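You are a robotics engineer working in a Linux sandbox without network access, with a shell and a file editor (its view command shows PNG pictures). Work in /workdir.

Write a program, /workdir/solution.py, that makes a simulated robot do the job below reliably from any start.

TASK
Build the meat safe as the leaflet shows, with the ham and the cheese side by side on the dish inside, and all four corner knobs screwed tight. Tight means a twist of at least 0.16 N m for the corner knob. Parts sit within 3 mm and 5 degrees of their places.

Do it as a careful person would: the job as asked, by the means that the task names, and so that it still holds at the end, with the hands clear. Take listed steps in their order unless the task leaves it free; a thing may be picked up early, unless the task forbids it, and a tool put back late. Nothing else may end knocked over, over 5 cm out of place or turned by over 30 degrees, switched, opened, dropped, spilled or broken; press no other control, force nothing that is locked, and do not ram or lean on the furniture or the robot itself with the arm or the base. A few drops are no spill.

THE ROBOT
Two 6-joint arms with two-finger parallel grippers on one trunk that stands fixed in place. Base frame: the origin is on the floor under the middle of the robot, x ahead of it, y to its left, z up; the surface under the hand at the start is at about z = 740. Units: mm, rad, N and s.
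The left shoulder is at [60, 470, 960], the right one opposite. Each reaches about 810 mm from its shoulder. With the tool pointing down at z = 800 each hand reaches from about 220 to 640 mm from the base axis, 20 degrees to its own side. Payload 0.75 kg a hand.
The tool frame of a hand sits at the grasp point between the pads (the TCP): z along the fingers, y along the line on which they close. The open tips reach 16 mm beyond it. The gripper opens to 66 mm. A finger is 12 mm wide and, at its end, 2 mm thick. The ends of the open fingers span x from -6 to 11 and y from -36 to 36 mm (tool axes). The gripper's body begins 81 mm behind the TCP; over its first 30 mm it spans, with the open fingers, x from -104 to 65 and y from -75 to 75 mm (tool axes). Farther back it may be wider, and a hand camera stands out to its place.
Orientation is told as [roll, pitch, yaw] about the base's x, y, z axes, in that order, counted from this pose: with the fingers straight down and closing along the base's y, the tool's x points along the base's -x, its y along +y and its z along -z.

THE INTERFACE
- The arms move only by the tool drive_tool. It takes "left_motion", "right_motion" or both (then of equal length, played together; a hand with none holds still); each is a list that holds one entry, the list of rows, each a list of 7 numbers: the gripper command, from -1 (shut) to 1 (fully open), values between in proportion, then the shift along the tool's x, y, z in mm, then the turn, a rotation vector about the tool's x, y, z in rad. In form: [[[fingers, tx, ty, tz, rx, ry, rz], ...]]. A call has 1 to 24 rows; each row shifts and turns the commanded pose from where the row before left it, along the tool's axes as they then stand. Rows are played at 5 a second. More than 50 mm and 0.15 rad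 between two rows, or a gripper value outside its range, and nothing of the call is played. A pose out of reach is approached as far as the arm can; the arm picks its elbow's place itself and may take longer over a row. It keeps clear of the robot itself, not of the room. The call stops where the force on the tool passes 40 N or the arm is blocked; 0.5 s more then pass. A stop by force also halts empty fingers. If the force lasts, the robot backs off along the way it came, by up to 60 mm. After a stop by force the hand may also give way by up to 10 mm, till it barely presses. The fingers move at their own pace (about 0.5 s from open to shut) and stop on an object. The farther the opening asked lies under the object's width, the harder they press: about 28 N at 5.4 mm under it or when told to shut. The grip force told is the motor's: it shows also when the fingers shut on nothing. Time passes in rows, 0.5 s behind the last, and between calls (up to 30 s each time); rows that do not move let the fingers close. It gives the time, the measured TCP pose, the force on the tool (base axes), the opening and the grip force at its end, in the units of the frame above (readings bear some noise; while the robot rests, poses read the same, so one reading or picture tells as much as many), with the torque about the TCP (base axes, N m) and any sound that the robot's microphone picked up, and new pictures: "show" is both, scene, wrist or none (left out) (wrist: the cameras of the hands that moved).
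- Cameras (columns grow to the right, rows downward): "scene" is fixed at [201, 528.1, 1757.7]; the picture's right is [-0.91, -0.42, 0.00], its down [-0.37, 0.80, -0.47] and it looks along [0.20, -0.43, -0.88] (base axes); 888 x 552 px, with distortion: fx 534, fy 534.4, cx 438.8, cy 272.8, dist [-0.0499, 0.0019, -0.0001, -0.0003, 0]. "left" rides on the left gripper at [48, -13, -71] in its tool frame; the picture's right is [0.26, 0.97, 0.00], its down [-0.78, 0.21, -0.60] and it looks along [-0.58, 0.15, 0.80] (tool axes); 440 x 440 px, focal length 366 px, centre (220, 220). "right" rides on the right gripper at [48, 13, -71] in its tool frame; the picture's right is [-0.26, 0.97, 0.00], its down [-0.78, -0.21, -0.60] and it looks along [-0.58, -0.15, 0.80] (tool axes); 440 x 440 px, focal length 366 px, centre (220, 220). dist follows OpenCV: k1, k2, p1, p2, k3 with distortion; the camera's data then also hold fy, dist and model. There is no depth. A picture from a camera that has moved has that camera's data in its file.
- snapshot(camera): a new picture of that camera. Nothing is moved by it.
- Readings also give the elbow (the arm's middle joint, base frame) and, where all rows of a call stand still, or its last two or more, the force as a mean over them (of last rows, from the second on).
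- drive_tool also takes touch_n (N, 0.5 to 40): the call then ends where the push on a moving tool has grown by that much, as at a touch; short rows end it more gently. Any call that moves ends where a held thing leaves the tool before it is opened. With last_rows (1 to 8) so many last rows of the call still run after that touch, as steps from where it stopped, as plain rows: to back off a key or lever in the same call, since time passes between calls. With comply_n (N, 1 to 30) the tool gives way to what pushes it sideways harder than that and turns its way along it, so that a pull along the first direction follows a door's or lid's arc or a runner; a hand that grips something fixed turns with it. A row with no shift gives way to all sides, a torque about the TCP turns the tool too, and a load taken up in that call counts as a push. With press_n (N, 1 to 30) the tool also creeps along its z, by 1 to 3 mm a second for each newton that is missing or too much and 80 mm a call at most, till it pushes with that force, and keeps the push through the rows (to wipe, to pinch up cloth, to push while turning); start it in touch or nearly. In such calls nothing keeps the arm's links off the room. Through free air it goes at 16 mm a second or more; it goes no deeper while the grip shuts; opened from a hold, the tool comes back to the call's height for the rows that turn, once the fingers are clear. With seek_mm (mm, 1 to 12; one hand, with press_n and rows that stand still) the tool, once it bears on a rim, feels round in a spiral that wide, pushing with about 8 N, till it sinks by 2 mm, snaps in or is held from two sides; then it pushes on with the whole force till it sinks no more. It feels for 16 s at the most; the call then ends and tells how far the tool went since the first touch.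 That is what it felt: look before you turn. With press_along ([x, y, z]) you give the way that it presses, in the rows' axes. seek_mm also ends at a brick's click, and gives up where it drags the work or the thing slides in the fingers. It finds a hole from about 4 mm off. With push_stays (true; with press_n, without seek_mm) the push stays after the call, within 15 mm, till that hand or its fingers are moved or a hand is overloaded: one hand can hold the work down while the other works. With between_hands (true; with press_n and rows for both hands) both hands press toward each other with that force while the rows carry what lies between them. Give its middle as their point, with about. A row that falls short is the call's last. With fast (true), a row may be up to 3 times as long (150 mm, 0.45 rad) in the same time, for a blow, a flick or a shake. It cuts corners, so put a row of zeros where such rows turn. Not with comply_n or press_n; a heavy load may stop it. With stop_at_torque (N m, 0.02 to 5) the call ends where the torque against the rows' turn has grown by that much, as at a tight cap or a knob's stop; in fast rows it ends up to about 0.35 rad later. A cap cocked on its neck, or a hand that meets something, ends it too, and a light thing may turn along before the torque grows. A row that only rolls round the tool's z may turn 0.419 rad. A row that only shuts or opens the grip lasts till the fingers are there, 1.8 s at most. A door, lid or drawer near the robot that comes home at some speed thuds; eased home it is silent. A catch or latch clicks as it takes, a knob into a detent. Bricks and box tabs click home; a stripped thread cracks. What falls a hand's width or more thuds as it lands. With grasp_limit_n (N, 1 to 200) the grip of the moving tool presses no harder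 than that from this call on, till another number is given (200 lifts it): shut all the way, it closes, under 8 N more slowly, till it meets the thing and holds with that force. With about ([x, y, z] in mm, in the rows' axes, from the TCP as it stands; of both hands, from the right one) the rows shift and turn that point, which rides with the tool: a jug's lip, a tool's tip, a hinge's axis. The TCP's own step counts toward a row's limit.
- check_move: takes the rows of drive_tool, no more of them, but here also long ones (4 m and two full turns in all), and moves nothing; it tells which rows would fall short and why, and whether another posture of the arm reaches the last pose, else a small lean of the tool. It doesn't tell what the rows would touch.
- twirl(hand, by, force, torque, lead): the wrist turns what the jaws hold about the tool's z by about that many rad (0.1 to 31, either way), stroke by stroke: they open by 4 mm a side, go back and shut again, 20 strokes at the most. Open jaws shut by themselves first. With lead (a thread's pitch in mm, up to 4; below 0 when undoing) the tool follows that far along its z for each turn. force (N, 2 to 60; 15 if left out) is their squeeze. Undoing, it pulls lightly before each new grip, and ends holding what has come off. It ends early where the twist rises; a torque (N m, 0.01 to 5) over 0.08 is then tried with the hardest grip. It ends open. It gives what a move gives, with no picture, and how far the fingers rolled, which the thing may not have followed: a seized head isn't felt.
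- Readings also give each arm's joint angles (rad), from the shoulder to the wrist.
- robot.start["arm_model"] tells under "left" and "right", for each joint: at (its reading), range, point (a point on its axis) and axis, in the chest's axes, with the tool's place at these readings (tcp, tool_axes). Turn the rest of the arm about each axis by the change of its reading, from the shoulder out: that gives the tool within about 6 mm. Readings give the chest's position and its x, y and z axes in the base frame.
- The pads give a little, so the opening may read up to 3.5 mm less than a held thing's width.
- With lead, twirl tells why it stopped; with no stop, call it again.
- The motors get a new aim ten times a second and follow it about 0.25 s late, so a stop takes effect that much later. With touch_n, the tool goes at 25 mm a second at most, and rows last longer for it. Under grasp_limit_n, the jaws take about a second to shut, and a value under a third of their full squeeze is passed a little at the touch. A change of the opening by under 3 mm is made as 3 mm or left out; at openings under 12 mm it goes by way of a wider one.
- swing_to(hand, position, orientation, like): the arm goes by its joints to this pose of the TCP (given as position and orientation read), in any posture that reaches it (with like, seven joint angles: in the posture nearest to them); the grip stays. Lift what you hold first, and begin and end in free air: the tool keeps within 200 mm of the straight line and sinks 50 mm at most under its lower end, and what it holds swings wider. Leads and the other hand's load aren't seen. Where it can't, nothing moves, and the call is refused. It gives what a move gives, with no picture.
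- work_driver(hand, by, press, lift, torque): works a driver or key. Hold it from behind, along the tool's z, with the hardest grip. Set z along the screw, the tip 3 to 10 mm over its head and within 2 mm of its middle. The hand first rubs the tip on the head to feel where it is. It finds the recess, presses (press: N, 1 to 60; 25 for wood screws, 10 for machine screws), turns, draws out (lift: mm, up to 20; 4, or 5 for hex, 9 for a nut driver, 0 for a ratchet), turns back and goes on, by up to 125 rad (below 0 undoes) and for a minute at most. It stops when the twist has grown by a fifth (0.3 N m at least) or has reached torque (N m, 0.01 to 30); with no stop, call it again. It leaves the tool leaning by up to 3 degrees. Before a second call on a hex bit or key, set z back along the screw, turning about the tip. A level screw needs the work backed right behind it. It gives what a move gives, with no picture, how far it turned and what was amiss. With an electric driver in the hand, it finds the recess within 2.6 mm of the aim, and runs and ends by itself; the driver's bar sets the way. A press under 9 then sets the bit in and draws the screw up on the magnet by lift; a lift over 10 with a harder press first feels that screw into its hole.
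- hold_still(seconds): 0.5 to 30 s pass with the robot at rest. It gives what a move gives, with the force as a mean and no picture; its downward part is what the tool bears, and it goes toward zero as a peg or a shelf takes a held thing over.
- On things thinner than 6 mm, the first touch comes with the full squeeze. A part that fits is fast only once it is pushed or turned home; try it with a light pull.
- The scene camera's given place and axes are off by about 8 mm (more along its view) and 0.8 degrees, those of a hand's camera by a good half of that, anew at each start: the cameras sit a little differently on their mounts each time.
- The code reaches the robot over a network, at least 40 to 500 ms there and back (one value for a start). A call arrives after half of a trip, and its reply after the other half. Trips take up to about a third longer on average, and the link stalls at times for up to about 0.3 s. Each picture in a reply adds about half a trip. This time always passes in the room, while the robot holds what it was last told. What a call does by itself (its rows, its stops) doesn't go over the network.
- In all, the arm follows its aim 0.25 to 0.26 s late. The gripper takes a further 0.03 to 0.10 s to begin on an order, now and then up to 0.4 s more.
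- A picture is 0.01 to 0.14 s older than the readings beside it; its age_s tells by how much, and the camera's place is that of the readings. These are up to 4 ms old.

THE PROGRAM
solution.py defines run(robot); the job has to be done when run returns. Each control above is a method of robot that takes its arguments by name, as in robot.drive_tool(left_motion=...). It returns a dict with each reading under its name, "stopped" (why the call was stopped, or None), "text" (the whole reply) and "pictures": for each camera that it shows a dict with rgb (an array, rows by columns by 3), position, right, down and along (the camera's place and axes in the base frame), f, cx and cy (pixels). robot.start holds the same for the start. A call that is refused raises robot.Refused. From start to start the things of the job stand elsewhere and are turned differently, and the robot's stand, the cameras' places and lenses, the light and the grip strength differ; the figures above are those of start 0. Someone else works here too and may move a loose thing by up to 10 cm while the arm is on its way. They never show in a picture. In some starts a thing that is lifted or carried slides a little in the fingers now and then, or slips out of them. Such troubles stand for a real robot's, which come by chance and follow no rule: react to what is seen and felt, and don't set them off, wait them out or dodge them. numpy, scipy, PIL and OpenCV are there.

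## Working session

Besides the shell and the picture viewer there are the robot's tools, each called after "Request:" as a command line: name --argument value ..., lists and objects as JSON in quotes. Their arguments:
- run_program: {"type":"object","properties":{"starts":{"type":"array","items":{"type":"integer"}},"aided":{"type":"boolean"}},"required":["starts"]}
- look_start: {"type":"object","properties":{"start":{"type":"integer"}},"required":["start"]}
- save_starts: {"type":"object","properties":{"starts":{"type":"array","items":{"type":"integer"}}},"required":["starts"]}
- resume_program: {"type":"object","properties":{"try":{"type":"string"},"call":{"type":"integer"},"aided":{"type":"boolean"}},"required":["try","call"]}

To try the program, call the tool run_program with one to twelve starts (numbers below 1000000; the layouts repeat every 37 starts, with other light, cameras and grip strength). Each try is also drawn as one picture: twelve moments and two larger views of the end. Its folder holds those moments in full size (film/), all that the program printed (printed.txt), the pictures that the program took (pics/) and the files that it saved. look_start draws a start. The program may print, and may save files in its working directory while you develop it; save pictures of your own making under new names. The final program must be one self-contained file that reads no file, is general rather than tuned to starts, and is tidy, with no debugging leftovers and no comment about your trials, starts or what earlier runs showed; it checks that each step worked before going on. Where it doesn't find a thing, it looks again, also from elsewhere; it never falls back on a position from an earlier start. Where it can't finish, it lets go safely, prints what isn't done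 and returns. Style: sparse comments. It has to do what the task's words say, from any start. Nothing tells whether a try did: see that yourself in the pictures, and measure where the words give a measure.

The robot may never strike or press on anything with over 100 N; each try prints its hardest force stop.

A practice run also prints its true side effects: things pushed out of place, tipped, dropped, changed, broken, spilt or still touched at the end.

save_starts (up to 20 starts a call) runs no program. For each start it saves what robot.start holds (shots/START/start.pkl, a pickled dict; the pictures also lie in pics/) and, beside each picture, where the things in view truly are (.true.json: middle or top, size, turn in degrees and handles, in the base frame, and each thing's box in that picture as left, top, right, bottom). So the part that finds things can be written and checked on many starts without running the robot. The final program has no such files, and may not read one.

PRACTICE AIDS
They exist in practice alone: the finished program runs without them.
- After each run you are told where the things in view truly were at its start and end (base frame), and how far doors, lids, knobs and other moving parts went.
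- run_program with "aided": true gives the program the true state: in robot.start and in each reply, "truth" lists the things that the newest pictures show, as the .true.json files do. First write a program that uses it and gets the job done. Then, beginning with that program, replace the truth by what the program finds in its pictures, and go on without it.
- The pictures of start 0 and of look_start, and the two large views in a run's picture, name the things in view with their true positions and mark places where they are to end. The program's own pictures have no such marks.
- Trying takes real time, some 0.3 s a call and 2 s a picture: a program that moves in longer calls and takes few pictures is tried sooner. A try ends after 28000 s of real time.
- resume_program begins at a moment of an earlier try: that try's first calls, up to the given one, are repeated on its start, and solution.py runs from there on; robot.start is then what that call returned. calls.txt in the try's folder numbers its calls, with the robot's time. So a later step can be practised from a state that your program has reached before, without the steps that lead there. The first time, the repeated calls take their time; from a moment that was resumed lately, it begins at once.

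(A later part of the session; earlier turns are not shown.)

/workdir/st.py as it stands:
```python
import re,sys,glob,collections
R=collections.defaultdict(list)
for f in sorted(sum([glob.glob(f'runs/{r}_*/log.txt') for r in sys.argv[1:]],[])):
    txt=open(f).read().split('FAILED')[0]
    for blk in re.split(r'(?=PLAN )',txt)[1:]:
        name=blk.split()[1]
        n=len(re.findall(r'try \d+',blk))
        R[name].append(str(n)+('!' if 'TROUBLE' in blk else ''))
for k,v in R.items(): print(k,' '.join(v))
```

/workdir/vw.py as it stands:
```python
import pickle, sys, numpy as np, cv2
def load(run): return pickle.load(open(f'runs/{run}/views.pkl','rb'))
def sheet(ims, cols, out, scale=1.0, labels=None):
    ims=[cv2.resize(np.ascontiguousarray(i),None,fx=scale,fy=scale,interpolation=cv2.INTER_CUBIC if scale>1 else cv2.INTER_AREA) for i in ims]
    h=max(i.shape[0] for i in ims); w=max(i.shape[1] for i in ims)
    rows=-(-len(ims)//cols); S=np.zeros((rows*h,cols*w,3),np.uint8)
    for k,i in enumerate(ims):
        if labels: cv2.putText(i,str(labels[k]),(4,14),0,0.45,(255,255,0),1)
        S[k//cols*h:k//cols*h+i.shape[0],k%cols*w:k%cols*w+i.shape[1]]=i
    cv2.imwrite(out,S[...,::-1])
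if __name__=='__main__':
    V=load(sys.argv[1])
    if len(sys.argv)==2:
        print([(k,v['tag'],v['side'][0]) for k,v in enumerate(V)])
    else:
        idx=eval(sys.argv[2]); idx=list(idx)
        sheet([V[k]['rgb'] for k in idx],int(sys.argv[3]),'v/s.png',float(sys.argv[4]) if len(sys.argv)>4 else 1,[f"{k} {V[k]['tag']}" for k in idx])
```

Request:
run_program --starts '[101,102,107,109,110,111,68,113,115,116,117,118]'

```text
start 101: the program ran to its end; ended at 1591 s after 876 calls; force stops 0; side effects: safe knob2 on the floor; picture: runs/043_start101/film.png
truly, at the start (base frame, mm): safe base middle [404.0, 55.0, 754.0], turned -92.0 degrees; larder dish middle [587.0, 83.0, 749.0], turned -103.0 degrees; piece of ham middle [580.0, -77.0, 759.0], turned 129.0 degrees; small cheese middle [551.0, -247.0, 758.0], turned -145.0 degrees; corner post middle [358.0, 250.0, 829.0], turned -85.0 degrees; corner post middle [418.0, 255.0, 829.0], turned -175.0 degrees; corner post middle [477.0, 260.0, 829.0], turned -85.0 degrees; corner post middle [537.0, 264.0, 829.0], turned 5.0 degrees; long mesh panel middle [459.0, 481.0, 810.0], turned 25.0 degrees; short mesh panel middle [480.0, 438.0, 810.0], turned 25.0 degrees; long mesh panel middle [500.0, 394.0, 810.0], turned 25.0 degrees; short mesh panel middle [521.0, 351.0, 810.0], turned 25.0 degrees; top frame middle [391.0, -215.0, 746.0], turned -88.0 degrees; mesh lid middle [708.0, -304.0, 759.0], turned 159.0 degrees; corner knob middle [315.0, -379.0, 750.0], turned -49.0 degrees; corner knob middle [301.0, -458.0, 750.0], turned 132.0 degrees
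truly, at the end (base frame, mm): safe base middle [404.0, 55.0, 754.0], turned -92.0 degrees; larder dish middle [403.0, 56.0, 774.0], turned -92.0 degrees; piece of ham middle [406.0, 90.0, 788.0], turned -92.0 degrees; small cheese middle [404.0, 20.0, 787.0], turned -35.0 degrees; corner post middle [479.0, 151.0, 834.0], turned 178.0 degrees; corner post middle [335.0, 155.0, 834.0], turned -91.0 degrees; corner post middle [473.0, -43.0, 834.0], turned 88.0 degrees; corner post middle [329.0, -40.0, 834.0], turned -2.0 degrees; long mesh panel middle [332.0, 57.0, 831.0], turned -92.0 degrees; short mesh panel middle [407.0, 153.0, 831.0], turned 179.0 degrees; long mesh panel middle [477.0, 53.0, 831.0], turned -92.0 degrees; short mesh panel middle [402.0, -42.0, 831.0], turned 179.0 degrees; top frame middle [404.0, 56.0, 900.0], turned 88.0 degrees; mesh lid middle [708.0, -304.0, 759.0], turned 159.0 degrees; corner knob middle [315.0, -379.0, 750.0], turned -49.0 degrees; corner knob middle [301.0, -458.0, 750.0], turned 132.0 degrees
FAILED ('set_knob', 3) the knob is not to be seen

start 102: the program ran to its end; ended at 2425 s after 1323 calls; force stops 0; side effects: none; picture: runs/043_start102/film.png
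truly, at the start (base frame, mm): safe base middle [357.0, 50.0, 754.0], turned -85.0 degrees; larder dish middle [577.0, 77.0, 749.0], turned -68.0 degrees; piece of ham middle [617.0, -75.0, 759.0], turned 150.0 degrees; small cheese middle [614.0, -211.0, 758.0], turned 94.0 degrees; corner post middle [344.0, 221.0, 829.0], turned -87.0 degrees; corner post middle [404.0, 224.0, 829.0], turned -177.0 degrees; corner post middle [464.0, 228.0, 829.0], turned -87.0 degrees; corner post middle [524.0, 232.0, 829.0], turned 3.0 degrees; long mesh panel middle [427.0, 492.0, 810.0], turned 24.0 degrees; short mesh panel middle [446.0, 448.0, 810.0], turned 24.0 degrees; long mesh panel middle [465.0, 404.0, 810.0], turned 24.0 degrees; short mesh panel middle [484.0, 360.0, 810.0], turned 24.0 degrees; top frame middle [416.0, -221.0, 746.0], turned -98.0 degrees; mesh lid middle [611.0, -471.0, 759.0], turned 5.0 degrees; corner knob middle [391.0, -397.0, 750.0], turned 28.0 degrees; corner knob middle [390.0, -546.0, 750.0], turned -98.0 degrees
truly, at the end (base frame, mm): safe base middle [357.0, 50.0, 754.0], turned -85.0 degrees; larder dish middle [357.0, 51.0, 774.0], turned -85.0 degrees; piece of ham middle [354.0, 85.0, 788.0], turned -85.0 degrees; small cheese middle [361.0, 16.0, 787.0], turned 142.0 degrees; corner post middle [420.0, 154.0, 834.0], turned -177.0 degrees; corner post middle [277.0, 140.0, 834.0], turned -85.0 degrees; corner post middle [437.0, -39.0, 834.0], turned 93.0 degrees; corner post middle [294.0, -53.0, 834.0], turned 2.0 degrees; long mesh panel middle [286.0, 44.0, 831.0], turned -85.0 degrees; short mesh panel middle [348.0, 147.0, 831.0], turned -174.0 degrees; long mesh panel middle [429.0, 57.0, 831.0], turned -84.0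 degrees; short mesh panel middle [366.0, -46.0, 831.0], turned -174.0 degrees; top frame middle [358.0, 50.0, 900.0], turned 95.0 degrees; mesh lid middle [358.0, 50.0, 918.0], turned 96.0 degrees; corner knob middle [437.0, -39.0, 916.0], turned 179.0 degrees; corner knob middle [278.0, 140.0, 917.0], turned 127.0 degrees
DONE calls 1323

start 107: the program ran to its end; ended at 2385 s after 1403 calls; force stops 0; side effects: none; picture: runs/043_start107/film.png
truly, at the start (base frame, mm): safe base middle [391.0, -44.0, 754.0], turned -93.0 degrees; larder dish middle [589.0, 2.0, 749.0], turned -86.0 degrees; piece of ham middle [528.0, -258.0, 759.0], turned 89.0 degrees; small cheese middle [613.0, -341.0, 758.0], turned -178.0 degrees; corner post middle [324.0, 129.0, 829.0], turned -92.0 degrees; corner post middle [384.0, 126.0, 829.0], turned 178.0 degrees; corner post middle [444.0, 124.0, 829.0], turned -92.0 degrees; corner post middle [504.0, 122.0, 829.0], turned -2.0 degrees; long mesh panel middle [467.0, 352.0, 810.0], turned -4.0 degrees; short mesh panel middle [463.0, 304.0, 810.0], turned -4.0 degrees; long mesh panel middle [459.0, 256.0, 810.0], turned -4.0 degrees; short mesh panel middle [456.0, 208.0, 810.0], turned -4.0 degrees; top frame middle [363.0, -312.0, 746.0], turned -92.0 degrees; mesh lid middle [592.0, -496.0, 759.0], turned 89.0 degrees; corner knob middle [425.0, -489.0, 750.0], turned 153.0 degrees; corner knob middle [359.0, -603.0, 750.0], turned 154.0 degrees
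truly, at the end (base frame, mm): safe base middle [390.0, -44.0, 754.0], turned -94.0 degrees; larder dish middle [390.0, -45.0, 774.0], turned 87.0 degrees; piece of ham middle [393.0, -9.0, 788.0], turned 88.0 degrees; corner post middle [456.0, -145.0, 834.0], turned 84.0 degrees; corner post middle [325.0, 57.0, 834.0], turned -95.0 degrees; corner post middle [312.0, -137.0, 834.0], turned -7.0 degrees; long mesh panel middle [319.0, -40.0, 831.0], turned 87.0 degrees; short mesh panel middle [397.0, 53.0, 831.0], turned -3.0 degrees; long mesh panel middle [462.0, -48.0, 831.0], turned -93.0 degrees; short mesh panel middle [384.0, -141.0, 831.0], turned 177.0 degrees; top frame middle [391.0, -44.0, 900.0], turned 86.0 degrees; mesh lid middle [390.0, -43.0, 918.0], turned 87.0 degrees; corner knob middle [312.0, -137.0, 917.0], turned -68.0 degrees; corner knob middle [325.0, 57.0, 916.0], turned 132.0 degrees; corner knob middle [468.0, 48.0, 916.0], turned -116.0 degrees; corner knob middle [456.0, -145.0, 916.0], turned 138.0 degrees
DONE calls 1403

start 109: the program ran to its end; ended at 2252 s after 1274 calls; force stops 0; side effects: none; picture: runs/043_start109/film.png
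truly, at the start (base frame, mm): safe base middle [402.0, 16.0, 754.0], turned -88.0 degrees; larder dish middle [599.0, 58.0, 749.0], turned -95.0 degrees; piece of ham middle [634.0, -138.0, 759.0], turned -142.0 degrees; small cheese middle [553.0, -268.0, 758.0], turned -144.0 degrees; corner post middle [307.0, 194.0, 829.0], turned -95.0 degrees; corner post middle [367.0, 189.0, 829.0], turned 175.0 degrees; corner post middle [426.0, 184.0, 829.0], turned -95.0 degrees; corner post middle [486.0, 180.0, 829.0], turned -5.0 degrees; long mesh panel middle [475.0, 434.0, 810.0], turned -18.0 degrees; short mesh panel middle [460.0, 388.0, 810.0], turned -18.0 degrees; long mesh panel middle [445.0, 343.0, 810.0], turned -18.0 degrees; short mesh panel middle [431.0, 297.0, 810.0], turned -18.0 degrees; top frame middle [397.0, -263.0, 746.0], turned -96.0 degrees; mesh lid middle [740.0, -346.0, 759.0], turned -86.0 degrees; corner knob middle [277.0, -482.0, 750.0], turned 74.0 degrees; corner knob middle [610.0, -398.0, 750.0], turned -159.0 degrees
truly, at the end (base frame, mm): safe base middle [402.0, 16.0, 754.0], turned -88.0 degrees; larder dish middle [402.0, 16.0, 774.0], turned -88.0 degrees; piece of ham middle [400.0, 52.0, 788.0], turned -88.0 degrees; small cheese middle [404.0, -19.0, 787.0], turned -89.0 degrees; corner post middle [471.0, 115.0, 834.0], turned 180.0 degrees; corner post middle [478.0, -79.0, 834.0], turned 89.0 degrees; corner post middle [327.0, 110.0, 834.0], turned -90.0 degrees; corner post middle [334.0, -83.0, 834.0], turned 1.0 degrees; long mesh panel middle [474.0, 18.0, 831.0], turned -87.0 degrees; short mesh panel middle [399.0, 113.0, 831.0], turned 3.0 degrees; long mesh panel middle [330.0, 14.0, 831.0], turned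 -88.0 degrees; short mesh panel middle [406.0, -81.0, 831.0], turned -178.0 degrees; top frame middle [403.0, 16.0, 900.0], turned 92.0 degrees; mesh lid middle [403.0, 16.0, 918.0], turned -88.0 degrees; corner knob middle [335.0, -82.0, 917.0], turned -73.0 degrees; corner knob middle [471.0, 115.0, 916.0], turned 43.0 degrees
DONE calls 1274

start 110: the program ran to its end; ended at 2128 s after 1220 calls; force stops 0; side effects: none; picture: runs/043_start110/film.png
truly, at the start (base frame, mm): safe base middle [379.0, 7.0, 754.0], turned -102.0 degrees; larder dish middle [578.0, -13.0, 749.0], turned -92.0 degrees; piece of ham middle [562.0, -140.0, 759.0], turned 99.0 degrees; small cheese middle [591.0, -238.0, 758.0], turned -100.0 degrees; corner post middle [321.0, 185.0, 829.0], turned -87.0 degrees; corner post middle [381.0, 188.0, 829.0], turned -177.0 degrees; corner post middle [441.0, 191.0, 829.0], turned -87.0 degrees; corner post middle [501.0, 194.0, 829.0], turned 3.0 degrees; long mesh panel middle [462.0, 436.0, 810.0], turned -24.0 degrees; short mesh panel middle [443.0, 392.0, 810.0], turned -24.0 degrees; long mesh panel middle [424.0, 348.0, 810.0], turned -24.0 degrees; short mesh panel middle [404.0, 304.0, 810.0], turned -24.0 degrees; top frame middle [402.0, -275.0, 746.0], turned -89.0 degrees; mesh lid middle [734.0, -365.0, 759.0], turned 87.0 degrees; corner knob middle [289.0, -460.0, 750.0], turned -45.0 degrees; corner knob middle [426.0, -540.0, 750.0], turned -148.0 degrees
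truly, at the end (base frame, mm): safe base middle [379.0, 7.0, 754.0], turned -102.0 degrees; larder dish middle [378.0, 6.0, 774.0], turned -102.0 degrees; piece of ham middle [385.0, 40.0, 788.0], turned 77.0 degrees; small cheese middle [372.0, -28.0, 787.0], turned -56.0 degrees; corner post middle [428.0, -103.0, 834.0], turned 76.0 degrees; corner post middle [288.0, -73.0, 834.0], turned -15.0 degrees; corner post middle [329.0, 117.0, 834.0], turned -105.0 degrees; long mesh panel middle [449.0, -8.0, 831.0], turned -102.0 degrees; short mesh panel middle [359.0, -88.0, 831.0], turned 168.0 degrees; long mesh panel middle [308.0, 22.0, 831.0], turned -102.0 degrees; short mesh panel middle [400.0, 102.0, 831.0], turned -12.0 degrees; top frame middle [379.0, 7.0, 900.0], turned 78.0 degrees; mesh lid middle [379.0, 8.0, 918.0], turned 78.0 degrees; corner knob middle [288.0, -73.0, 916.0], turned 102.0 degrees; corner knob middle [329.0, 117.0, 916.0], turned 177.0 degrees; corner knob middle [429.0, -103.0, 916.0], turned -45.0 degrees
DONE calls 1220

start 111: the program ran to its end; ended at 2640 s after 1557 calls; force stops 0; side effects: none; picture: runs/043_start111/film.png
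truly, at the start (base frame, mm): safe base middle [375.0, 69.0, 754.0], turned -88.0 degrees; larder dish middle [608.0, 68.0, 749.0], turned -82.0 degrees; piece of ham middle [635.0, -78.0, 759.0], turned -5.0 degrees; small cheese middle [608.0, -222.0, 758.0], turned -171.0 degrees; corner post middle [359.0, 231.0, 829.0], turned -90.0 degrees; corner post middle [419.0, 231.0, 829.0], turned -180.0 degrees; corner post middle [479.0, 231.0, 829.0], turned -90.0 degrees; corner post middle [539.0, 231.0, 829.0], turned 0.0 degrees; long mesh panel middle [435.0, 438.0, 810.0], turned 2.0 degrees; short mesh panel middle [437.0, 390.0, 810.0], turned 2.0 degrees; long mesh panel middle [439.0, 342.0, 810.0], turned 2.0 degrees; short mesh panel middle [441.0, 294.0, 810.0], turned 2.0 degrees; top frame middle [383.0, -214.0, 746.0], turned -98.0 degrees; mesh lid middle [621.0, -412.0, 759.0], turned 39.0 degrees; corner knob middle [346.0, -374.0, 750.0], turned 147.0 degrees; corner knob middle [277.0, -401.0, 750.0], turned -40.0 degrees
truly, at the end (base frame, mm): safe base middle [375.0, 69.0, 754.0], turned -88.0 degrees; larder dish middle [374.0, 70.0, 774.0], turned -88.0 degrees; piece of ham middle [375.0, 104.0, 788.0], turned 92.0 degrees; small cheese middle [376.0, 35.0, 787.0], turned -115.0 degrees; corner post middle [301.0, 164.0, 834.0], turned -91.0 degrees; corner post middle [444.0, 168.0, 834.0], turned 179.0 degrees; corner post middle [449.0, -25.0, 834.0], turned 91.0 degrees; corner post middle [306.0, -30.0, 834.0], turned -1.0 degrees; long mesh panel middle [303.0, 68.0, 831.0], turned -88.0 degrees; short mesh panel middle [373.0, 166.0, 831.0], turned -178.0 degrees; long mesh panel middle [447.0, 72.0, 831.0], turned 92.0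 degrees; short mesh panel middle [378.0, -28.0, 831.0], turned -178.0 degrees; top frame middle [375.0, 70.0, 900.0], turned 92.0 degrees; mesh lid middle [375.0, 70.0, 918.0], turned 92.0 degrees; corner knob middle [444.0, 168.0, 917.0], turned -151.0 degrees; corner knob middle [449.0, -25.0, 917.0], turned 107.0 degrees
DONE calls 1557

start 68: the program ran to its end; ended at 2792 s after 1630 calls; force stops 0; side effects: none; picture: runs/043_start68/film.png
truly, at the start (base frame, mm): safe base middle [461.0, 71.0, 754.0], turned -90.0 degrees; larder dish middle [628.0, 100.0, 749.0], turned -92.0 degrees; piece of ham middle [687.0, -108.0, 759.0], turned 6.0 degrees; small cheese middle [642.0, -210.0, 758.0], turned -1.0 degrees; corner post middle [385.0, 228.0, 829.0], turned -90.0 degrees; corner post middle [445.0, 228.0, 829.0], turned -180.0 degrees; corner post middle [505.0, 228.0, 829.0], turned -90.0 degrees; corner post middle [565.0, 228.0, 829.0], turned 0.0 degrees; long mesh panel middle [544.0, 443.0, 810.0], turned 26.0 degrees; short mesh panel middle [565.0, 400.0, 810.0], turned 26.0 degrees; long mesh panel middle [586.0, 357.0, 810.0], turned 26.0 degrees; short mesh panel middle [608.0, 314.0, 810.0], turned 26.0 degrees; top frame middle [452.0, -210.0, 746.0], turned -76.0 degrees; mesh lid middle [688.0, -418.0, 759.0], turned 115.0 degrees; corner knob middle [357.0, -400.0, 750.0], turned 134.0 degrees; corner knob middle [464.0, -374.0, 750.0], turned -69.0 degrees
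truly, at the end (base frame, mm): safe base middle [460.0, 71.0, 754.0], turned -90.0 degrees; larder dish middle [459.0, 72.0, 774.0], turned -90.0 degrees; piece of ham middle [461.0, 106.0, 788.0], turned -89.0 degrees; small cheese middle [461.0, 36.0, 787.0], turned -147.0 degrees; corner post middle [533.0, -26.0, 834.0], turned 88.0 degrees; corner post middle [388.0, 168.0, 834.0], turned -92.0 degrees; corner post middle [532.0, 168.0, 834.0], turned 178.0 degrees; corner post middle [388.0, -26.0, 834.0], turned -2.0 degrees; long mesh panel middle [388.0, 71.0, 831.0], turned -90.0 degrees; short mesh panel middle [460.0, 168.0, 831.0], turned 1.0 degrees; long mesh panel middle [532.0, 72.0, 831.0], turned -89.0 degrees; short mesh panel middle [461.0, -26.0, 831.0], turned -180.0 degrees; top frame middle [461.0, 72.0, 900.0], turned -90.0 degrees; mesh lid middle [461.0, 72.0, 918.0], turned 91.0 degrees; corner knob middle [388.0, -26.0, 917.0], turned -33.0 degrees; corner knob middle [533.0, -26.0, 916.0], turned 26.0 degrees
DONE calls 1630

start 113: the program ran to its end; ended at 257 s after 87 calls; force stops 0; side effects: none; picture: runs/043_start113/film.png
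truly, at the start (base frame, mm): safe base middle [369.0, 53.0, 754.0], turned -100.0 degrees; larder dish middle [578.0, 103.0, 749.0], turned -68.0 degrees; piece of ham middle [574.0, -55.0, 759.0], turned 26.0 degrees; small cheese middle [601.0, -147.0, 758.0], turned 5.0 degrees; corner post middle [342.0, 248.0, 829.0], turned -94.0 degrees; corner post middle [402.0, 243.0, 829.0], turned 176.0 degrees; corner post middle [462.0, 239.0, 829.0], turned -94.0 degrees; corner post middle [522.0, 235.0, 829.0], turned -4.0 degrees; long mesh panel middle [444.0, 465.0, 810.0], turned -20.0 degrees; short mesh panel middle [428.0, 420.0, 810.0], turned -20.0 degrees; long mesh panel middle [412.0, 375.0, 810.0], turned -20.0 degrees; short mesh panel middle [396.0, 330.0, 810.0], turned -20.0 degrees; top frame middle [420.0, -233.0, 746.0], turned -91.0 degrees; mesh lid middle [747.0, -336.0, 759.0], turned 100.0 degrees; corner knob middle [367.0, -415.0, 750.0], turned 41.0 degrees; corner knob middle [313.0, -428.0, 750.0], turned 30.0 degrees
truly, at the end (base frame, mm): safe base middle [369.0, 53.0, 754.0], turned -100.0 degrees; larder dish middle [578.0, 103.0, 749.0], turned -68.0 degrees; piece of ham middle [574.0, -55.0, 759.0], turned 26.0 degrees; small cheese middle [601.0, -147.0, 758.0], turned 5.0 degrees; corner post middle [342.0, 248.0, 829.0], turned -94.0 degrees; corner post middle [402.0, 243.0, 829.0], turned 176.0 degrees; corner post middle [462.0, 239.0, 829.0], turned -94.0 degrees; corner post middle [522.0, 235.0, 829.0], turned -4.0 degrees; long mesh panel middle [444.0, 465.0, 810.0], turned -20.0 degrees; short mesh panel middle [428.0, 420.0, 810.0], turned -20.0 degrees; long mesh panel middle [412.0, 375.0, 810.0],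 turned -20.0 degrees; short mesh panel middle [396.0, 330.0, 810.0], turned -20.0 degrees; top frame middle [420.0, -233.0, 746.0], turned -91.0 degrees; mesh lid middle [747.0, -336.0, 759.0], turned 100.0 degrees; corner knob middle [367.0, -415.0, 750.0], turned 41.0 degrees; corner knob middle [313.0, -428.0, 750.0], turned 30.0 degrees
FAILED ('survey',) the knob is not to be seen

start 115: the program ran to its end; ended at 953 s after 550 calls; force stops 0; side effects: none; picture: runs/043_start115/film.png
truly, at the start (base frame, mm): safe base middle [398.0, 64.0, 754.0], turned -89.0 degrees; larder dish middle [586.0, 36.0, 749.0], turned -93.0 degrees; piece of ham middle [597.0, -109.0, 759.0], turned -9.0 degrees; small cheese middle [623.0, -205.0, 758.0], turned 49.0 degrees; corner post middle [316.0, 257.0, 829.0], turned -92.0 degrees; corner post middle [376.0, 255.0, 829.0], turned 178.0 degrees; corner post middle [436.0, 254.0, 829.0], turned -92.0 degrees; corner post middle [496.0, 252.0, 829.0], turned -2.0 degrees; long mesh panel middle [434.0, 495.0, 810.0], turned 8.0 degrees; short mesh panel middle [441.0, 447.0, 810.0], turned 8.0 degrees; long mesh panel middle [448.0, 400.0, 810.0], turned 8.0 degrees; short mesh panel middle [455.0, 352.0, 810.0], turned 8.0 degrees; top frame middle [413.0, -192.0, 746.0], turned -91.0 degrees; mesh lid middle [667.0, -395.0, 759.0], turned 94.0 degrees; corner knob middle [371.0, -363.0, 750.0], turned 81.0 degrees; corner knob middle [315.0, -414.0, 750.0], turned 0.0 degrees
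truly, at the end (base frame, mm): safe base middle [399.0, 63.0, 754.0], turned -88.0 degrees; larder dish middle [398.0, 64.0, 774.0], turned -88.0 degrees; piece of ham middle [399.0, 99.0, 788.0], turned -89.0 degrees; small cheese middle [400.0, 29.0, 787.0], turned 116.0 degrees; corner post middle [325.0, -36.0, 835.0], turned 2.0 degrees; corner post middle [324.0, 158.0, 834.0], turned -88.0 degrees; corner post middle [478.0, -31.0, 835.0], turned 92.0 degrees; corner post middle [471.0, 163.0, 834.0], turned -178.0 degrees; long mesh panel middle [434.0, 495.0, 810.0], turned 8.0 degrees; short mesh panel middle [441.0, 447.0, 810.0], turned 8.0 degrees; long mesh panel middle [474.0, 66.0, 831.0], turned 92.0 degrees; short mesh panel middle [406.0, -23.0, 919.0], turned 180.0 degrees; top frame middle [413.0, -192.0, 746.0], turned -91.0 degrees; mesh lid middle [667.0, -395.0, 759.0], turned 94.0 degrees; corner knob middle [371.0, -363.0, 750.0], turned 81.0 degrees; corner knob middle [315.0, -414.0, 750.0], turned 0.0 degrees
FAILED ('set_panel', 2) the panel is out of reach

start 116: the program ran to its end; ended at 3141 s after 1986 calls; force stops 0; side effects: none; picture: runs/043_start116/film.png
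truly, at the start (base frame, mm): safe base middle [369.0, -42.0, 754.0], turned -98.0 degrees; larder dish middle [583.0, -42.0, 749.0], turned -63.0 degrees; piece of ham middle [564.0, -197.0, 759.0], turned 24.0 degrees; small cheese middle [590.0, -325.0, 758.0], turned -105.0 degrees; corner post middle [376.0, 132.0, 829.0], turned -86.0 degrees; corner post middle [436.0, 136.0, 829.0], turned -176.0 degrees; corner post middle [495.0, 140.0, 829.0], turned -86.0 degrees; corner post middle [555.0, 145.0, 829.0], turned 4.0 degrees; long mesh panel middle [445.0, 365.0, 810.0], turned -32.0 degrees; short mesh panel middle [419.0, 325.0, 810.0], turned -32.0 degrees; long mesh panel middle [393.0, 284.0, 810.0], turned -32.0 degrees; short mesh panel middle [367.0, 244.0, 810.0], turned -32.0 degrees; top frame middle [388.0, -317.0, 746.0], turned -92.0 degrees; mesh lid middle [647.0, -460.0, 759.0], turned 11.0 degrees; corner knob middle [331.0, -488.0, 750.0], turned 168.0 degrees; corner knob middle [392.0, -485.0, 750.0], turned 79.0 degrees
truly, at the end (base frame, mm): safe base middle [369.0, -42.0, 754.0], turned -98.0 degrees; larder dish middle [369.0, -43.0, 774.0], turned 82.0 degrees; piece of ham middle [373.0, -6.0, 788.0], turned -98.0 degrees; small cheese middle [363.0, -77.0, 787.0], turned 158.0 degrees; corner post middle [427.0, -148.0, 834.0], turned 80.0 degrees; corner post middle [454.0, 44.0, 834.0], turned 170.0 degrees; corner post middle [311.0, 64.0, 834.0], turned -101.0 degrees; corner post middle [284.0, -128.0, 834.0], turned -11.0 degrees; long mesh panel middle [440.0, -52.0, 831.0], turned -98.0 degrees; short mesh panel middle [382.0, 54.0, 831.0], turned 173.0 degrees; long mesh panel middle [297.0, -32.0, 831.0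], turned -98.0 degrees; short mesh panel middle [355.0, -138.0, 831.0], turned -7.0 degrees; top frame middle [370.0, -43.0, 900.0], turned 82.0 degrees; mesh lid middle [371.0, -42.0, 918.0], turned 82.0 degrees; corner knob middle [284.0, -128.0, 916.0], turned -138.0 degrees; corner knob middle [311.0, 64.0, 916.0], turned 58.0 degrees
DONE calls 1986

start 117: the program ran to its end; ended at 3066 s after 1706 calls; force stops 0; side effects: none; picture: runs/043_start117/film.png
truly, at the start (base frame, mm): safe base middle [367.0, 94.0, 754.0], turned -87.0 degrees; larder dish middle [578.0, 151.0, 749.0], turned 96.0 degrees; piece of ham middle [579.0, 6.0, 759.0], turned -33.0 degrees; small cheese middle [556.0, -148.0, 758.0], turned -176.0 degrees; corner post middle [441.0, 282.0, 829.0], turned -90.0 degrees; corner post middle [501.0, 283.0, 829.0], turned -180.0 degrees; corner post middle [561.0, 283.0, 829.0], turned -90.0 degrees; corner post middle [621.0, 284.0, 829.0], turned 0.0 degrees; long mesh panel middle [468.0, 521.0, 810.0], turned 21.0 degrees; short mesh panel middle [485.0, 476.0, 810.0], turned 21.0 degrees; long mesh panel middle [502.0, 431.0, 810.0], turned 21.0 degrees; short mesh panel middle [519.0, 386.0, 810.0], turned 21.0 degrees; top frame middle [380.0, -165.0, 746.0], turned -87.0 degrees; mesh lid middle [692.0, -301.0, 759.0], turned -4.0 degrees; corner knob middle [377.0, -333.0, 750.0], turned 107.0 degrees; corner knob middle [333.0, -398.0, 750.0], turned 18.0 degrees
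truly, at the end (base frame, mm): safe base middle [367.0, 94.0, 754.0], turned -87.0 degrees; larder dish middle [366.0, 95.0, 774.0], turned 93.0 degrees; piece of ham middle [366.0, 128.0, 788.0], turned 92.0 degrees; small cheese middle [369.0, 58.0, 787.0], turned -103.0 degrees; corner post middle [444.0, 0.0, 834.0], turned 91.0 degrees; corner post middle [434.0, 195.0, 834.0], turned -180.0 degrees; corner post middle [300.0, -6.0, 834.0], turned 2.0 degrees; corner post middle [291.0, 187.0, 834.0], turned -87.0 degrees; long mesh panel middle [295.0, 90.0, 831.0], turned -87.0 degrees; short mesh panel middle [362.0, 191.0, 831.0], turned -177.0 degrees; long mesh panel middle [439.0, 97.0, 831.0], turned -87.0 degrees; short mesh panel middle [372.0, -3.0, 831.0], turned 2.0 degrees; top frame middle [367.0, 94.0, 900.0], turned 93.0 degrees; mesh lid middle [692.0, -301.0, 759.0], turned -4.0 degrees; corner knob middle [444.0, 0.0, 916.0], turned 34.0 degrees; corner knob middle [296.0, 200.0, 919.0], turned 12.0 degrees
FAILED ('set_knob', 0) the knob is out of reach

start 118: the program ran to its end; ended at 2443 s after 1537 calls; force stops 0; side effects: none; picture: runs/043_start118/film.png
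truly, at the start (base frame, mm): safe base middle [401.0, 52.0, 754.0], turned -85.0 degrees; larder dish middle [599.0, 94.0, 749.0], turned -92.0 degrees; piece of ham middle [635.0, -55.0, 759.0], turned -7.0 degrees; small cheese middle [601.0, -186.0, 758.0], turned 158.0 degrees; corner post middle [345.0, 229.0, 829.0], turned -93.0 degrees; corner post middle [405.0, 225.0, 829.0], turned 177.0 degrees; corner post middle [465.0, 222.0, 829.0], turned -93.0 degrees; corner post middle [525.0, 218.0, 829.0], turned -3.0 degrees; long mesh panel middle [398.0, 446.0, 810.0], turned -25.0 degrees; short mesh panel middle [378.0, 403.0, 810.0], turned -25.0 degrees; long mesh panel middle [357.0, 359.0, 810.0], turned -25.0 degrees; short mesh panel middle [336.0, 316.0, 810.0], turned -25.0 degrees; top frame middle [397.0, -227.0, 746.0], turned -105.0 degrees; mesh lid middle [721.0, -390.0, 759.0], turned 82.0 degrees; corner knob middle [396.0, -448.0, 750.0], turned 78.0 degrees; corner knob middle [551.0, -513.0, 750.0], turned -87.0 degrees
truly, at the end (base frame, mm): safe base middle [401.0, 52.0, 754.0], turned -85.0 degrees; larder dish middle [400.0, 52.0, 774.0], turned 95.0 degrees; piece of ham middle [398.0, 86.0, 788.0], turned 96.0 degrees; small cheese middle [405.0, 17.0, 787.0], turned -117.0 degrees; corner post middle [481.0, -38.0, 834.0], turned 92.0 degrees; corner post middle [320.0, 143.0, 834.0], turned -88.0 degrees; corner post middle [338.0, -51.0, 834.0], turned 2.0 degrees; long mesh panel middle [329.0, 47.0, 831.0], turned -85.0 degrees; short mesh panel middle [392.0, 149.0, 831.0], turned -175.0 degrees; long mesh panel middle [472.0, 59.0, 831.0], turned 95.0 degrees; short mesh panel middle [409.0, -44.0, 831.0], turned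 6.0 degrees; top frame middle [401.0, 53.0, 900.0], turned 95.0 degrees; mesh lid middle [401.0, 53.0, 918.0], turned 95.0 degrees; corner knob middle [338.0, -51.0, 917.0], turned 173.0 degrees; corner knob middle [464.0, 155.0, 916.0], turned 7.0 degrees; corner knob middle [320.0, 143.0, 917.0], turned -11.0 degrees
DONE calls 1537
```

```bash
cd /workdir; sed -n '/CHECKPOINT set_frame/,$p' runs/043_start101/log.txt | cut -c1-240 | head -60; echo ------; cut -c1-200 runs/043_start113/log.txt | head -40
```

```text
CHECKPOINT set_frame call 801 cpu 147
PLAN knob right 4.4 tilt 11 [ 1.15 -2.77 21.5 ]   to [-35.  71. 136.] call 801
   refind knob [226] share 0.88 of 48 moved [ 0.47 -0.31 -0.81  0.    0.    0.13]
   refind knob [226, 227] share 0.83 of 48 moved [-0.12  0.35 -0.64 -0.    0.    0.88]
   refind knob [226, 227, 228] share 0.77 of 48 moved [-0.16  0.07 -0.18 -0.    0.    1.51]
   shut 23.3 miss [ 0.03 -1.05 -0.57  0.21  0.17  0.13]
   study knob [229] share 1.00 of 24 moved [-0.68 -0.15  0.15 -0.    0.01 -0.  ]
   study knob [230, 231, 232] share 0.69 of 97 moved [ 0.26  0.2   0.11  0.   -0.   -0.  ] base 45/54 [-0.07  0.27 -0.02]
   try 0 9:+1.4(0.5) 6:+2.0(0.7) 5:-0.2(0.8) 0:+0.8(0.5) [0.7 1.1 4.2]
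   study knob [233, 234] share 0.76 of 55 moved [-0.07  0.12  0.07  0.    0.   -0.  ] base 8/11 [ 0.19 -0.25  0.03]
   sits? across 0.2 up 0.9 turn 0.3
   study knob [235, 236] share 0.80 of 96 moved [-0.19 -0.65 -0.09 -0.    0.    0.  ] base 27/32 [-0.02  0.07  0.02]
   sits? across 0.4 up 0.7 turn 0.3
PLAN knob left 0.4 tilt 0 [ 1.15  2.77 21.5 ]   to [ 97.  -72.  141.9] call 837
   refind knob [237] share 0.92 of 48 moved [ 0.   -0.04  0.2  -0.    0.    0.55]
   refind knob [237, 238] share 0.90 of 48 moved [-0.01  0.01 -0.08 -0.    0.    1.02]
   refind knob [237, 238, 239] share 0.81 of 48 moved [-0.06 -0.05 -0.17  0.    0.    1.2 ]
   shut 0.0 miss [ 0.99 -0.36  2.61  0.23  0.18 -0.16]
TROUBLE the knob was not between the fingers
   find top frame 0 0 [402.3  57.9 905. ] yaw -91.3 lean 0.1
   find top frame 1 0 [402.3  57.9 905. ] yaw -91.3 lean 0.1
   find top frame 2 0.96 [402.3  57.8 905.1] yaw -91.4 lean 0.1
   find knob 2 0.23 [335.5  10.5 905.3] yaw 2.3 lean 0.3
   find knob 3 0.17 [322.5  -3.4 905.3] yaw 1.0 lean 0.3
   find knob 4 0.17 [334.5   1.5 905.3] yaw 2.5 lean 0.3
   find knob 5 0.16 [320.9  22.5 905.5] yaw -1.2 lean 0.3
   find knob 6 0.14 [319.8  22.9 905.5] yaw -3.6 lean 0.3
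   find knob 7 0.16 [320.5  23.1 905.5] yaw -7.2 lean 0.3
   find knob 8 0.11 [331.6  18.  905.3] yaw -10.1 lean 0.3
FAILED the knob is not to be seen
Traceback (most recent call last):
  File "solution.py", line 2033, in steps
    getattr(job, step[0])(*step[1:])
    ~~~~~~~~~~~~~~~~~~~~~^^^^^^^^^^^
  File "solution.py", line 1935, in set_knob
    knob = self.install(loose, seats, stopovers)
  File "solution.py", line 1730, in install
    self.recover(lost)
    ~~~~~~~~~~~~^^^^^^
  File "solution.py", line 1709, in recover
    self.locate(thing)
    ~~~~~~~~~~~^^^^^^^
  File "solution.py", line 1695, in locate
    self.find([thing], thing.T[:2, 3], 25, turns, step, 250, views)
    ~~~~~~~~~^^^^^^^^^^^^^^^^^^^^^^^^^^^^^^^^^^^^^^^^^^^^^^^^^^^^^^
  File "solution.py", line 1180, in find
    raise Failed(f"the {things[0].name} is not to be seen")
<run_path>.Failed: the knob is not to be seen
------
   find top frame 0 0 [  0.   0. 752.] yaw 0.0 lean 0.0
   find top frame 1 0 [  0.   0. 752.] yaw 0.0 lean 0.0
   find top frame 2 1.0 [ 415.1 -235.3  752. ] yaw 89.2 lean 0.0
   find top frame 3 1.0 [ 415.1 -235.2  752.1] yaw 89.2 lean 0.0
   find lid 0 0 [  0.   0. 746.] yaw 0.0 lean 0.0
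   find lid 1 0 [  0.   0. 746.] yaw 0.0 lean 0.0
   find lid 2 1.0 [ 741.8 -338.9  746. ] yaw 99.6 lean 0.0
   find lid 3 1.0 [ 741.6 -338.7  746. ] yaw 99.6 lean 0.0
   find knob 0 0 [  0.   0. 740.] yaw 0.0 lean 0.0
   find knob 1 0 [  0.   0. 740.] yaw 0.0 lean 0.0
   find knob 2 0.99 [ 307.7 -429.2  740. ] yaw -5.1 lean 0.0
   find knob 2 0.96 [ 418.  -544.7  740. ] yaw 5.1 lean 0.0
   find knob 2 0.95 [ 361.9 -416.8  740. ] yaw -9.4 lean 0.0
   find knob 2 0.38 [ 421.  -561.5  740. ] yaw 3.3 lean 0.0
   find knob 3 0.38 [ 420.4 -561.2  740. ] yaw 0.2 lean 0.0
   find knob 4 0.0 [  0.   0. 740.] yaw 0.0 lean 0.0
   find knob 5 0.28 [ 421.3 -560.7  740. ] yaw -2.8 lean 0.0
   find knob 6 0.0 [  0.   0. 740.] yaw 0.0 lean 0.0
   find knob 7 0.0 [  0.   0. 740.] yaw 0.0 lean 0.0
   find knob 8 0.0 [  0.   0. 740.] yaw 0.0 lean 0.0
FAILED the knob is not to be seen
Traceback (most recent call last):
  File "solution.py", line 2033, in steps
    getattr(job, step[0])(*step[1:])
    ~~~~~~~~~~~~~~~~~~~~~^^^^^^^^^^^
  File "solution.py", line 1199, in survey
    views = self.find([knob], near(10, -440), (230, 200), [0], 4, 380, views)
  File "solution.py", line 1180, in find
    raise Failed(f"the {things[0].name} is not to be seen")
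<run_path>.Failed: the knob is not to be seen
```

```bash
cd /workdir; grep -c TROUBLE runs/043*/log.txt; grep -H -E "TROUBLE" runs/043*/log.txt | cut -c10-200; python3 st.py 043
```

```text
runs/043_start101/log.txt:3
runs/043_start102/log.txt:1
runs/043_start107/log.txt:2
runs/043_start109/log.txt:1
runs/043_start110/log.txt:0
runs/043_start111/log.txt:6
runs/043_start113/log.txt:0
runs/043_start115/log.txt:1
runs/043_start116/log.txt:4
runs/043_start117/log.txt:5
runs/043_start118/log.txt:3
runs/043_start68/log.txt:2
start101/log.txt:   try 0 TROUBLE the right arm cannot reach [402.  90. 822.]
start101/log.txt:TROUBLE right arm stopped: stopped in row 7 (right hand): the held thing left the tool; the commanded pose is now the measured one
start101/log.txt:TROUBLE the knob was not between the fingers
start102/log.txt:TROUBLE the knob was not between the fingers
start107/log.txt:   refind dish [44] share 0.04 of 28 TROUBLE the dish is not where it was
start107/log.txt:   try 1 TROUBLE the left arm cannot reach [ 465.  -10. 1035.]
start109/log.txt:   refind top frame [181] share 0.04 of 76 TROUBLE the top frame is not where it was
start111/log.txt:TROUBLE right arm stopped: stopped in row 4 (right hand): the held thing left the tool; the commanded pose is now the measured one
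start111/log.txt:TROUBLE right arm stopped: stopped in row 4 (right hand): the held thing left the tool; the commanded pose is now the measured one
start111/log.txt:TROUBLE right arm stopped: stopped in row 4 (right hand): the held thing left the tool; the commanded pose is now the measured one
start111/log.txt:TROUBLE right arm stopped: stopped in row 4 (right hand): the held thing left the tool; the commanded pose is now the measured one
start111/log.txt:TROUBLE right arm stopped: stopped in row 3 (right hand): the held thing left the tool; the commanded pose is now the measured one
start111/log.txt:TROUBLE right arm stopped: stopped in row 4 (right hand): the held thing left the tool; the commanded pose is now the measured one
start115/log.txt:   try 1 TROUBLE the right arm cannot reach [ 387.  -33. 1038.]
start116/log.txt:   refind post [141] share 0.24 of 98 TROUBLE the post is not where it was
start116/log.txt:TROUBLE the panel does not go in
start116/log.txt:TROUBLE the panel does not go in
start116/log.txt:TROUBLE right arm stopped: stopped in row 9 (right hand): the held thing left the tool; the commanded pose is now the measured one
start117/log.txt:TROUBLE right arm stopped: stopped in row 7 (right hand): the held thing left the tool; the commanded pose is now the measured one
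start117/log.txt:TROUBLE the knob does not go in
start117/log.txt:TROUBLE the knob does not go in
start117/log.txt:TROUBLE the knob does not go in
start117/log.txt:   try 11 TROUBLE the knob does not go in
start118/log.txt:TROUBLE right arm stopped: stopped in row 4 (right hand): the held thing left the tool; the commanded pose is now the measured one
start118/log.txt:TROUBLE right arm stopped: stopped in row 4 (right hand): the held thing left the tool; the commanded pose is now the measured one
start118/log.txt:TROUBLE right arm stopped: stopped in row 5 (right hand): the held thing left the tool; the commanded pose is now the measured one
start68/log.txt:   refind post [110] share 0.40 of 92 TROUBLE the post is not where it was
start68/log.txt:   try 0 TROUBLE the left arm cannot reach [ 536.   99. 1032.]
dish 1 1 0! 1 1 1 1 1 1 1 1 1 1 1
ham 0 1! 1 1 1 1 1 0 1 0 1 1 0! 0! 0! 0! 0! 0! 0 1 1 0 1 1 1 1 1 1 0! 0! 0 0! 0 1 1 0 1 1
cheese 0! 1 1 1 1 1 1 2 1 1 1 1 2 2 1 1
post 1 1 1 1 1 1 3 1 1 2 1 1 1 2 1 1 1 1 1 1 3 2 3 1 1 1 1 2 2 1 1 1 0! 2 1 1 1 1 10 1 1 1 0! 2 2 1 1
panel 1 1 5 2 1 2 1 1 2! 1 1 1 1 2 1 1 1 1 1 1 1 1 1 2 1 1 2! 12! 5 12! 5 1 4 1 4 1 1 1 1 1 1 1 1! 3 1 1 1 2
top 1 1 1 0! 1 1 1 0! 1 1 1 1 1
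knob 1 0! 1 1 1 0! 1 1 1 1 1 1 1 1 1 1 1 1 1 1 1 1 1 1 1 1 1 1 1 1 1 0! 12! 12! 12! 12! 1 1 1 1 1 1 2 2 1 1
lid 1 1 1 1 2 1 1 1
```

```bash
cd /workdir; python3 vw.py 043_start101 "[235,236,237,238,239,240,241,242]" 4 0.7
```

```text
(no output)
```

View /workdir/v/s.png

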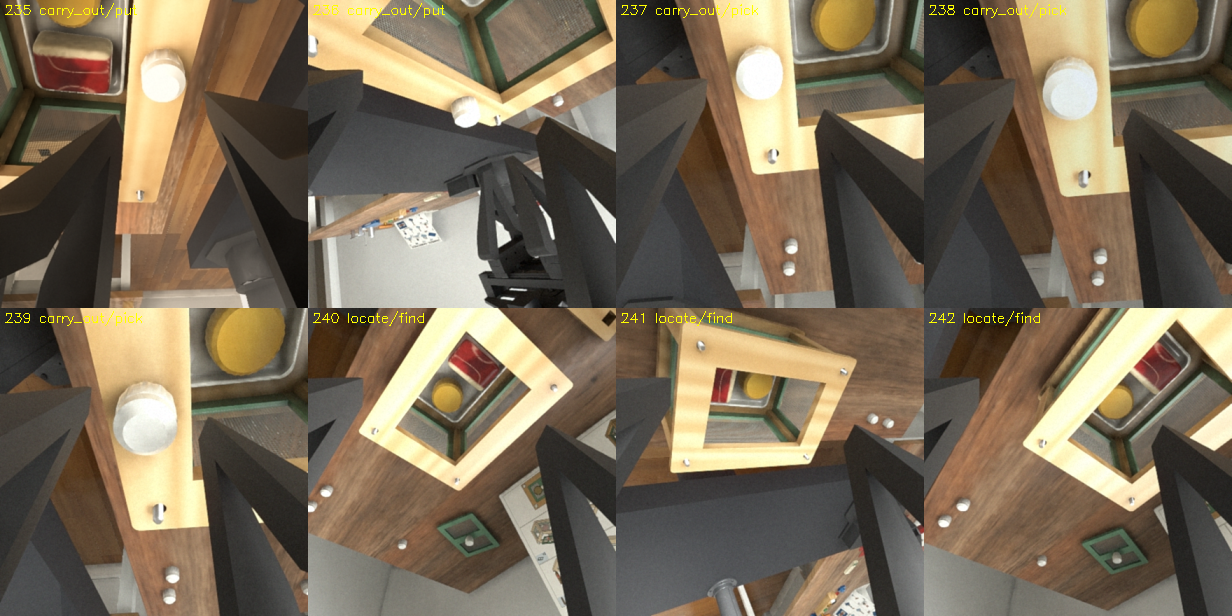

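```bash
cd /workdir; sed -n '835,856p' runs/043_start101/calls.txt | cut -c1-260; cat runs/043_start101/printed.txt | tail -5; ls runs/043_start101 runs/043_start101/film
```

```text
835 1503.9 s drive_tool
836 1504.1 s snapshot
837 1504.5 s snapshot
838 1511.1 s drive_tool
839 1512.6 s drive_tool
840 1517.6 s drive_tool
841 1517.9 s snapshot
842 1519.5 s drive_tool
843 1519.8 s snapshot
844 1521.3 s drive_tool
845 1521.5 s snapshot
846 1522.7 s drive_tool
847 1523.6 s drive_tool
848 1524.5 s drive_tool
849 1525.5 s drive_tool
850 1527.8 s drive_tool
851 1529.1 s drive_tool
852 1530.8 s drive_tool
853 1532.1 s hold_still
854 1533.3 s hold_still
855 1536.1 s drive_tool
856 1536.3 s snapshot
FAILED ('set_knob', 3) the knob is not to be seen
runs/043_start101:
calls.txt
ck_set_cheese.pkl
ck_set_dish.pkl
ck_set_frame.pkl
ck_set_ham.pkl
ck_set_panel_0.pkl
ck_set_panel_1.pkl
ck_set_panel_2.pkl
ck_set_panel_3.pkl
ck_set_post_0.pkl
ck_set_post_1.pkl
ck_set_post_2.pkl
ck_set_post_3.pkl
ck_survey.pkl
film
film.png
log.txt
pics
printed.txt
servo.pkl
solution.py
views.pkl

runs/043_start101/film:
00_0s.png
01_48s.png
02_104s.png
03_157s.png
04_262s.png
05_369s.png
06_576s.png
07_790s.png
08_972s.png
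09_1151s.png
10_1419s.png
11_1591s.png
```

```bash
cd /workdir; grep -n -B8 -A22 "TROUBLE" runs/043_start102/log.txt | cut -c1-220; grep -H "not between" runs/0[2-4]*/log.txt | cut -c1-120
```

```text
326-   study knob [283, 284] share 0.83 of 96 moved [-0.4   0.27  0.46  0.04  0.01 -0.  ] base 52/74 [ 0.47  0.7  -0.18] post 38/71 [-0.17  0.23 -0.68]
327-   twist 0.19 gap 0.43
328-CHECKPOINT set_knob_0 call 1140 cpu 198
329-PLAN knob right 0.3 tilt 0 [-3.   0.  21.5]   to [-97.   72.  141.9] call 1140
330-   refind knob [285] share 0.98 of 48 moved [ 1.49  0.04 -0.64  0.   -0.   -0.45]
331-   refind knob [285, 286] share 1.00 of 48 moved [ 0.14 -0.11 -0.61  0.   -0.   -1.01]
332-   refind knob [285, 286, 287] share 0.98 of 48 moved [ 0.05  0.02 -0.38  0.   -0.   -0.39]
333-   shut 0.0 miss [ 0.26 -1.34  2.42  0.   -0.04  0.24]
334:TROUBLE the knob was not between the fingers
335-   find knob 0 0 [ 598.8 -306.6  738.3] yaw -1.4 lean 0.0
336-   find knob 1 0 [ 598.8 -306.6  738.3] yaw -1.4 lean 0.0
337-   find knob 2 1.0 [ 647.2 -311.4  738.3] yaw -7.9 lean 0.0
338-   located knob [ 647.2 -311.4  738.3] yaw -7.9 lean 0.0
339-PLAN knob right 0.7 tilt 11 [-2.77 -1.15 21.5 ]   to [-97.   72.  141.9] call 1161
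340-   refind knob [290] share 0.90 of 48 moved [ 0.04 -0.2  -0.33  0.   -0.    0.08]
341-   refind knob [290, 291] share 0.88 of 48 moved [-0.09 -0.04 -0.57  0.    0.    0.1 ]
342-   refind knob [290, 291, 292] share 0.83 of 48 moved [ 0.21  0.09  0.05 -0.    0.    0.4 ]
343-   shut 23.5 miss [-0.35  0.4   0.58 -0.23 -0.09  0.07]
344-   study knob [293] share 0.96 of 24 moved [-0.8  -0.19 -0.28  0.    0.01 -0.  ]
345-   study knob [294, 295, 296] share 0.90 of 98 moved [ 0.36  0.07  0.12 -0.    0.01 -0.  ] base 1/13 [-1.12  0.11  0.16] post 95/118 [-0.6  -0.73 -2.13]
346-   try 0 15:+0.9(2.4) 12:+0.4(1.4) 11:-0.9(1.1) 10:+1.2(0.9) 3:-1.1(0.5) -2:+1.9(0.9) [0.1 0.7 7.2]
347-   study knob [297, 298] share 0.86 of 57 moved [ 0.58 -0.34  0.11  0.01  0.01 -0.01] base 0/0 [-0.08 -0.01  0.03] post 34/38 [0.09 0.28 0.83]
348-   study knob [297, 298] share 0.88 of 57 moved [ 0.17  0.15  0.21  0.    0.   -0.  ] base 0/0 [ 0.24 -0.1  -0.  ] post 35/38 [0.06 0.31 0.19]
349-   sits? across 0.3 up 0.1 turn 0.0
350-   study knob [299, 300] share 0.95 of 96 moved [-0.11 -0.13  0.15  0.02  0.02  0.03] base 11/16 [0.07 0.12 0.  ] post 25/27 [-0.11  0.01  0.37]
351-   study knob [299, 300] share 0.95 of 96 moved [ 0.14 -0.13  0.1   0.    0.    0.  ] base 11/16 [-0.05 -0.02 -0.01] post 26/28 [-0.02 -0.12  0.15]
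352-   sits? across 0.2 up 0.1 turn 0.0
353-SWEEP right 0.0 5.6 call 1199
354-   stroke [0.09] miss [0.1  0.4  2.32] drift [ 0.38 -1.2  -1.63] grip 33.0
355-   stroke [0.03] miss [-0.65 -0.69 -0.95] drift [ 0.15 -1.22 -0.71] grip 33.1
356-   stroke [0.04] miss [1.31 0.04 0.76] drift [-0.96  0.27 -0.67] grip 33.2
runs/036_start100/log.txt:TROUBLE the ham was not between the fingers
runs/036_start100/log.txt:TROUBLE the ham was not between the fingers
runs/036_start100/log.txt:TROUBLE the ham was not between the fingers
runs/036_start100/log.txt:TROUBLE the ham was not between the fingers
runs/036_start100/log.txt:TROUBLE the ham was not between the fingers
runs/036_start100/log.txt:TROUBLE the ham was not between the fingers
runs/036_start100/log.txt:TROUBLE the ham was not between the fingers
runs/036_start100/log.txt:TROUBLE the ham was not between the fingers
runs/036_start100/log.txt:TROUBLE the ham was not between the fingers
runs/036_start106/log.txt:TROUBLE the ham was not between the fingers
runs/036_start106/log.txt:TROUBLE the ham was not between the fingers
runs/036_start106/log.txt:TROUBLE the ham was not between the fingers
runs/036_start106/log.txt:TROUBLE the ham was not between the fingers
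runs/036_start106/log.txt:TROUBLE the ham was not between the fingers
runs/036_start106/log.txt:TROUBLE the ham was not between the fingers
runs/036_start106/log.txt:TROUBLE the ham was not between the fingers
runs/036_start109/log.txt:TROUBLE the ham was not between the fingers
runs/036_start109/log.txt:TROUBLE the ham was not between the fingers
runs/036_start109/log.txt:TROUBLE the ham was not between the fingers
runs/036_start109/log.txt:TROUBLE the ham was not between the fingers
runs/036_start109/log.txt:TROUBLE the ham was not between the fingers
runs/036_start109/log.txt:TROUBLE the ham was not between the fingers
runs/036_start109/log.txt:TROUBLE the ham was not between the fingers
runs/036_start109/log.txt:TROUBLE the ham was not between the fingers
runs/036_start109/log.txt:TROUBLE the ham was not between the fingers
runs/036_start109/log.txt:TROUBLE the ham was not between the fingers
runs/036_start110/log.txt:TROUBLE the panel was not between the fingers
runs/036_start111/log.txt:TROUBLE the ham was not between the fingers
runs/036_start111/log.txt:TROUBLE the ham was not between the fingers
runs/036_start111/log.txt:TROUBLE the ham was not between the fingers
runs/036_start111/log.txt:TROUBLE the ham was not between the fingers
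runs/036_start111/log.txt:TROUBLE the ham was not between the fingers
runs/036_start111/log.txt:TROUBLE the ham was not between the fingers
runs/036_start111/log.txt:TROUBLE the ham was not between the fingers
runs/036_start111/log.txt:TROUBLE the ham was not between the fingers
runs/036_start111/log.txt:TROUBLE the ham was not between the fingers
runs/043_start101/log.txt:TROUBLE the knob was not between the fingers
runs/043_start102/log.txt:TROUBLE the knob was not between the fingers
```

```bash
cd /workdir; python3 - <<'EOF'
from vw import load
V = load('043_start113'); print(len(V), [(i, v['tag']) for i, v in enumerate(V)][-16:])
EOF
python3 vw.py 043_start113 "list(range(21,35))" 5 0.6
```

```text
36 [(20, 'survey/calibrate'), (21, 'survey/find'), (22, 'survey/find'), (23, 'survey/find'), (24, 'survey/find'), (25, 'survey/find'), (26, 'survey/find'), (27, 'survey/find'), (28, 'survey/find'), (29, 'survey/find'), (30, 'survey/find'), (31, 'survey/find'), (32, 'survey/find'), (33, 'survey/find'), (34, 'survey/find'), (35, 'survey/find')]
```

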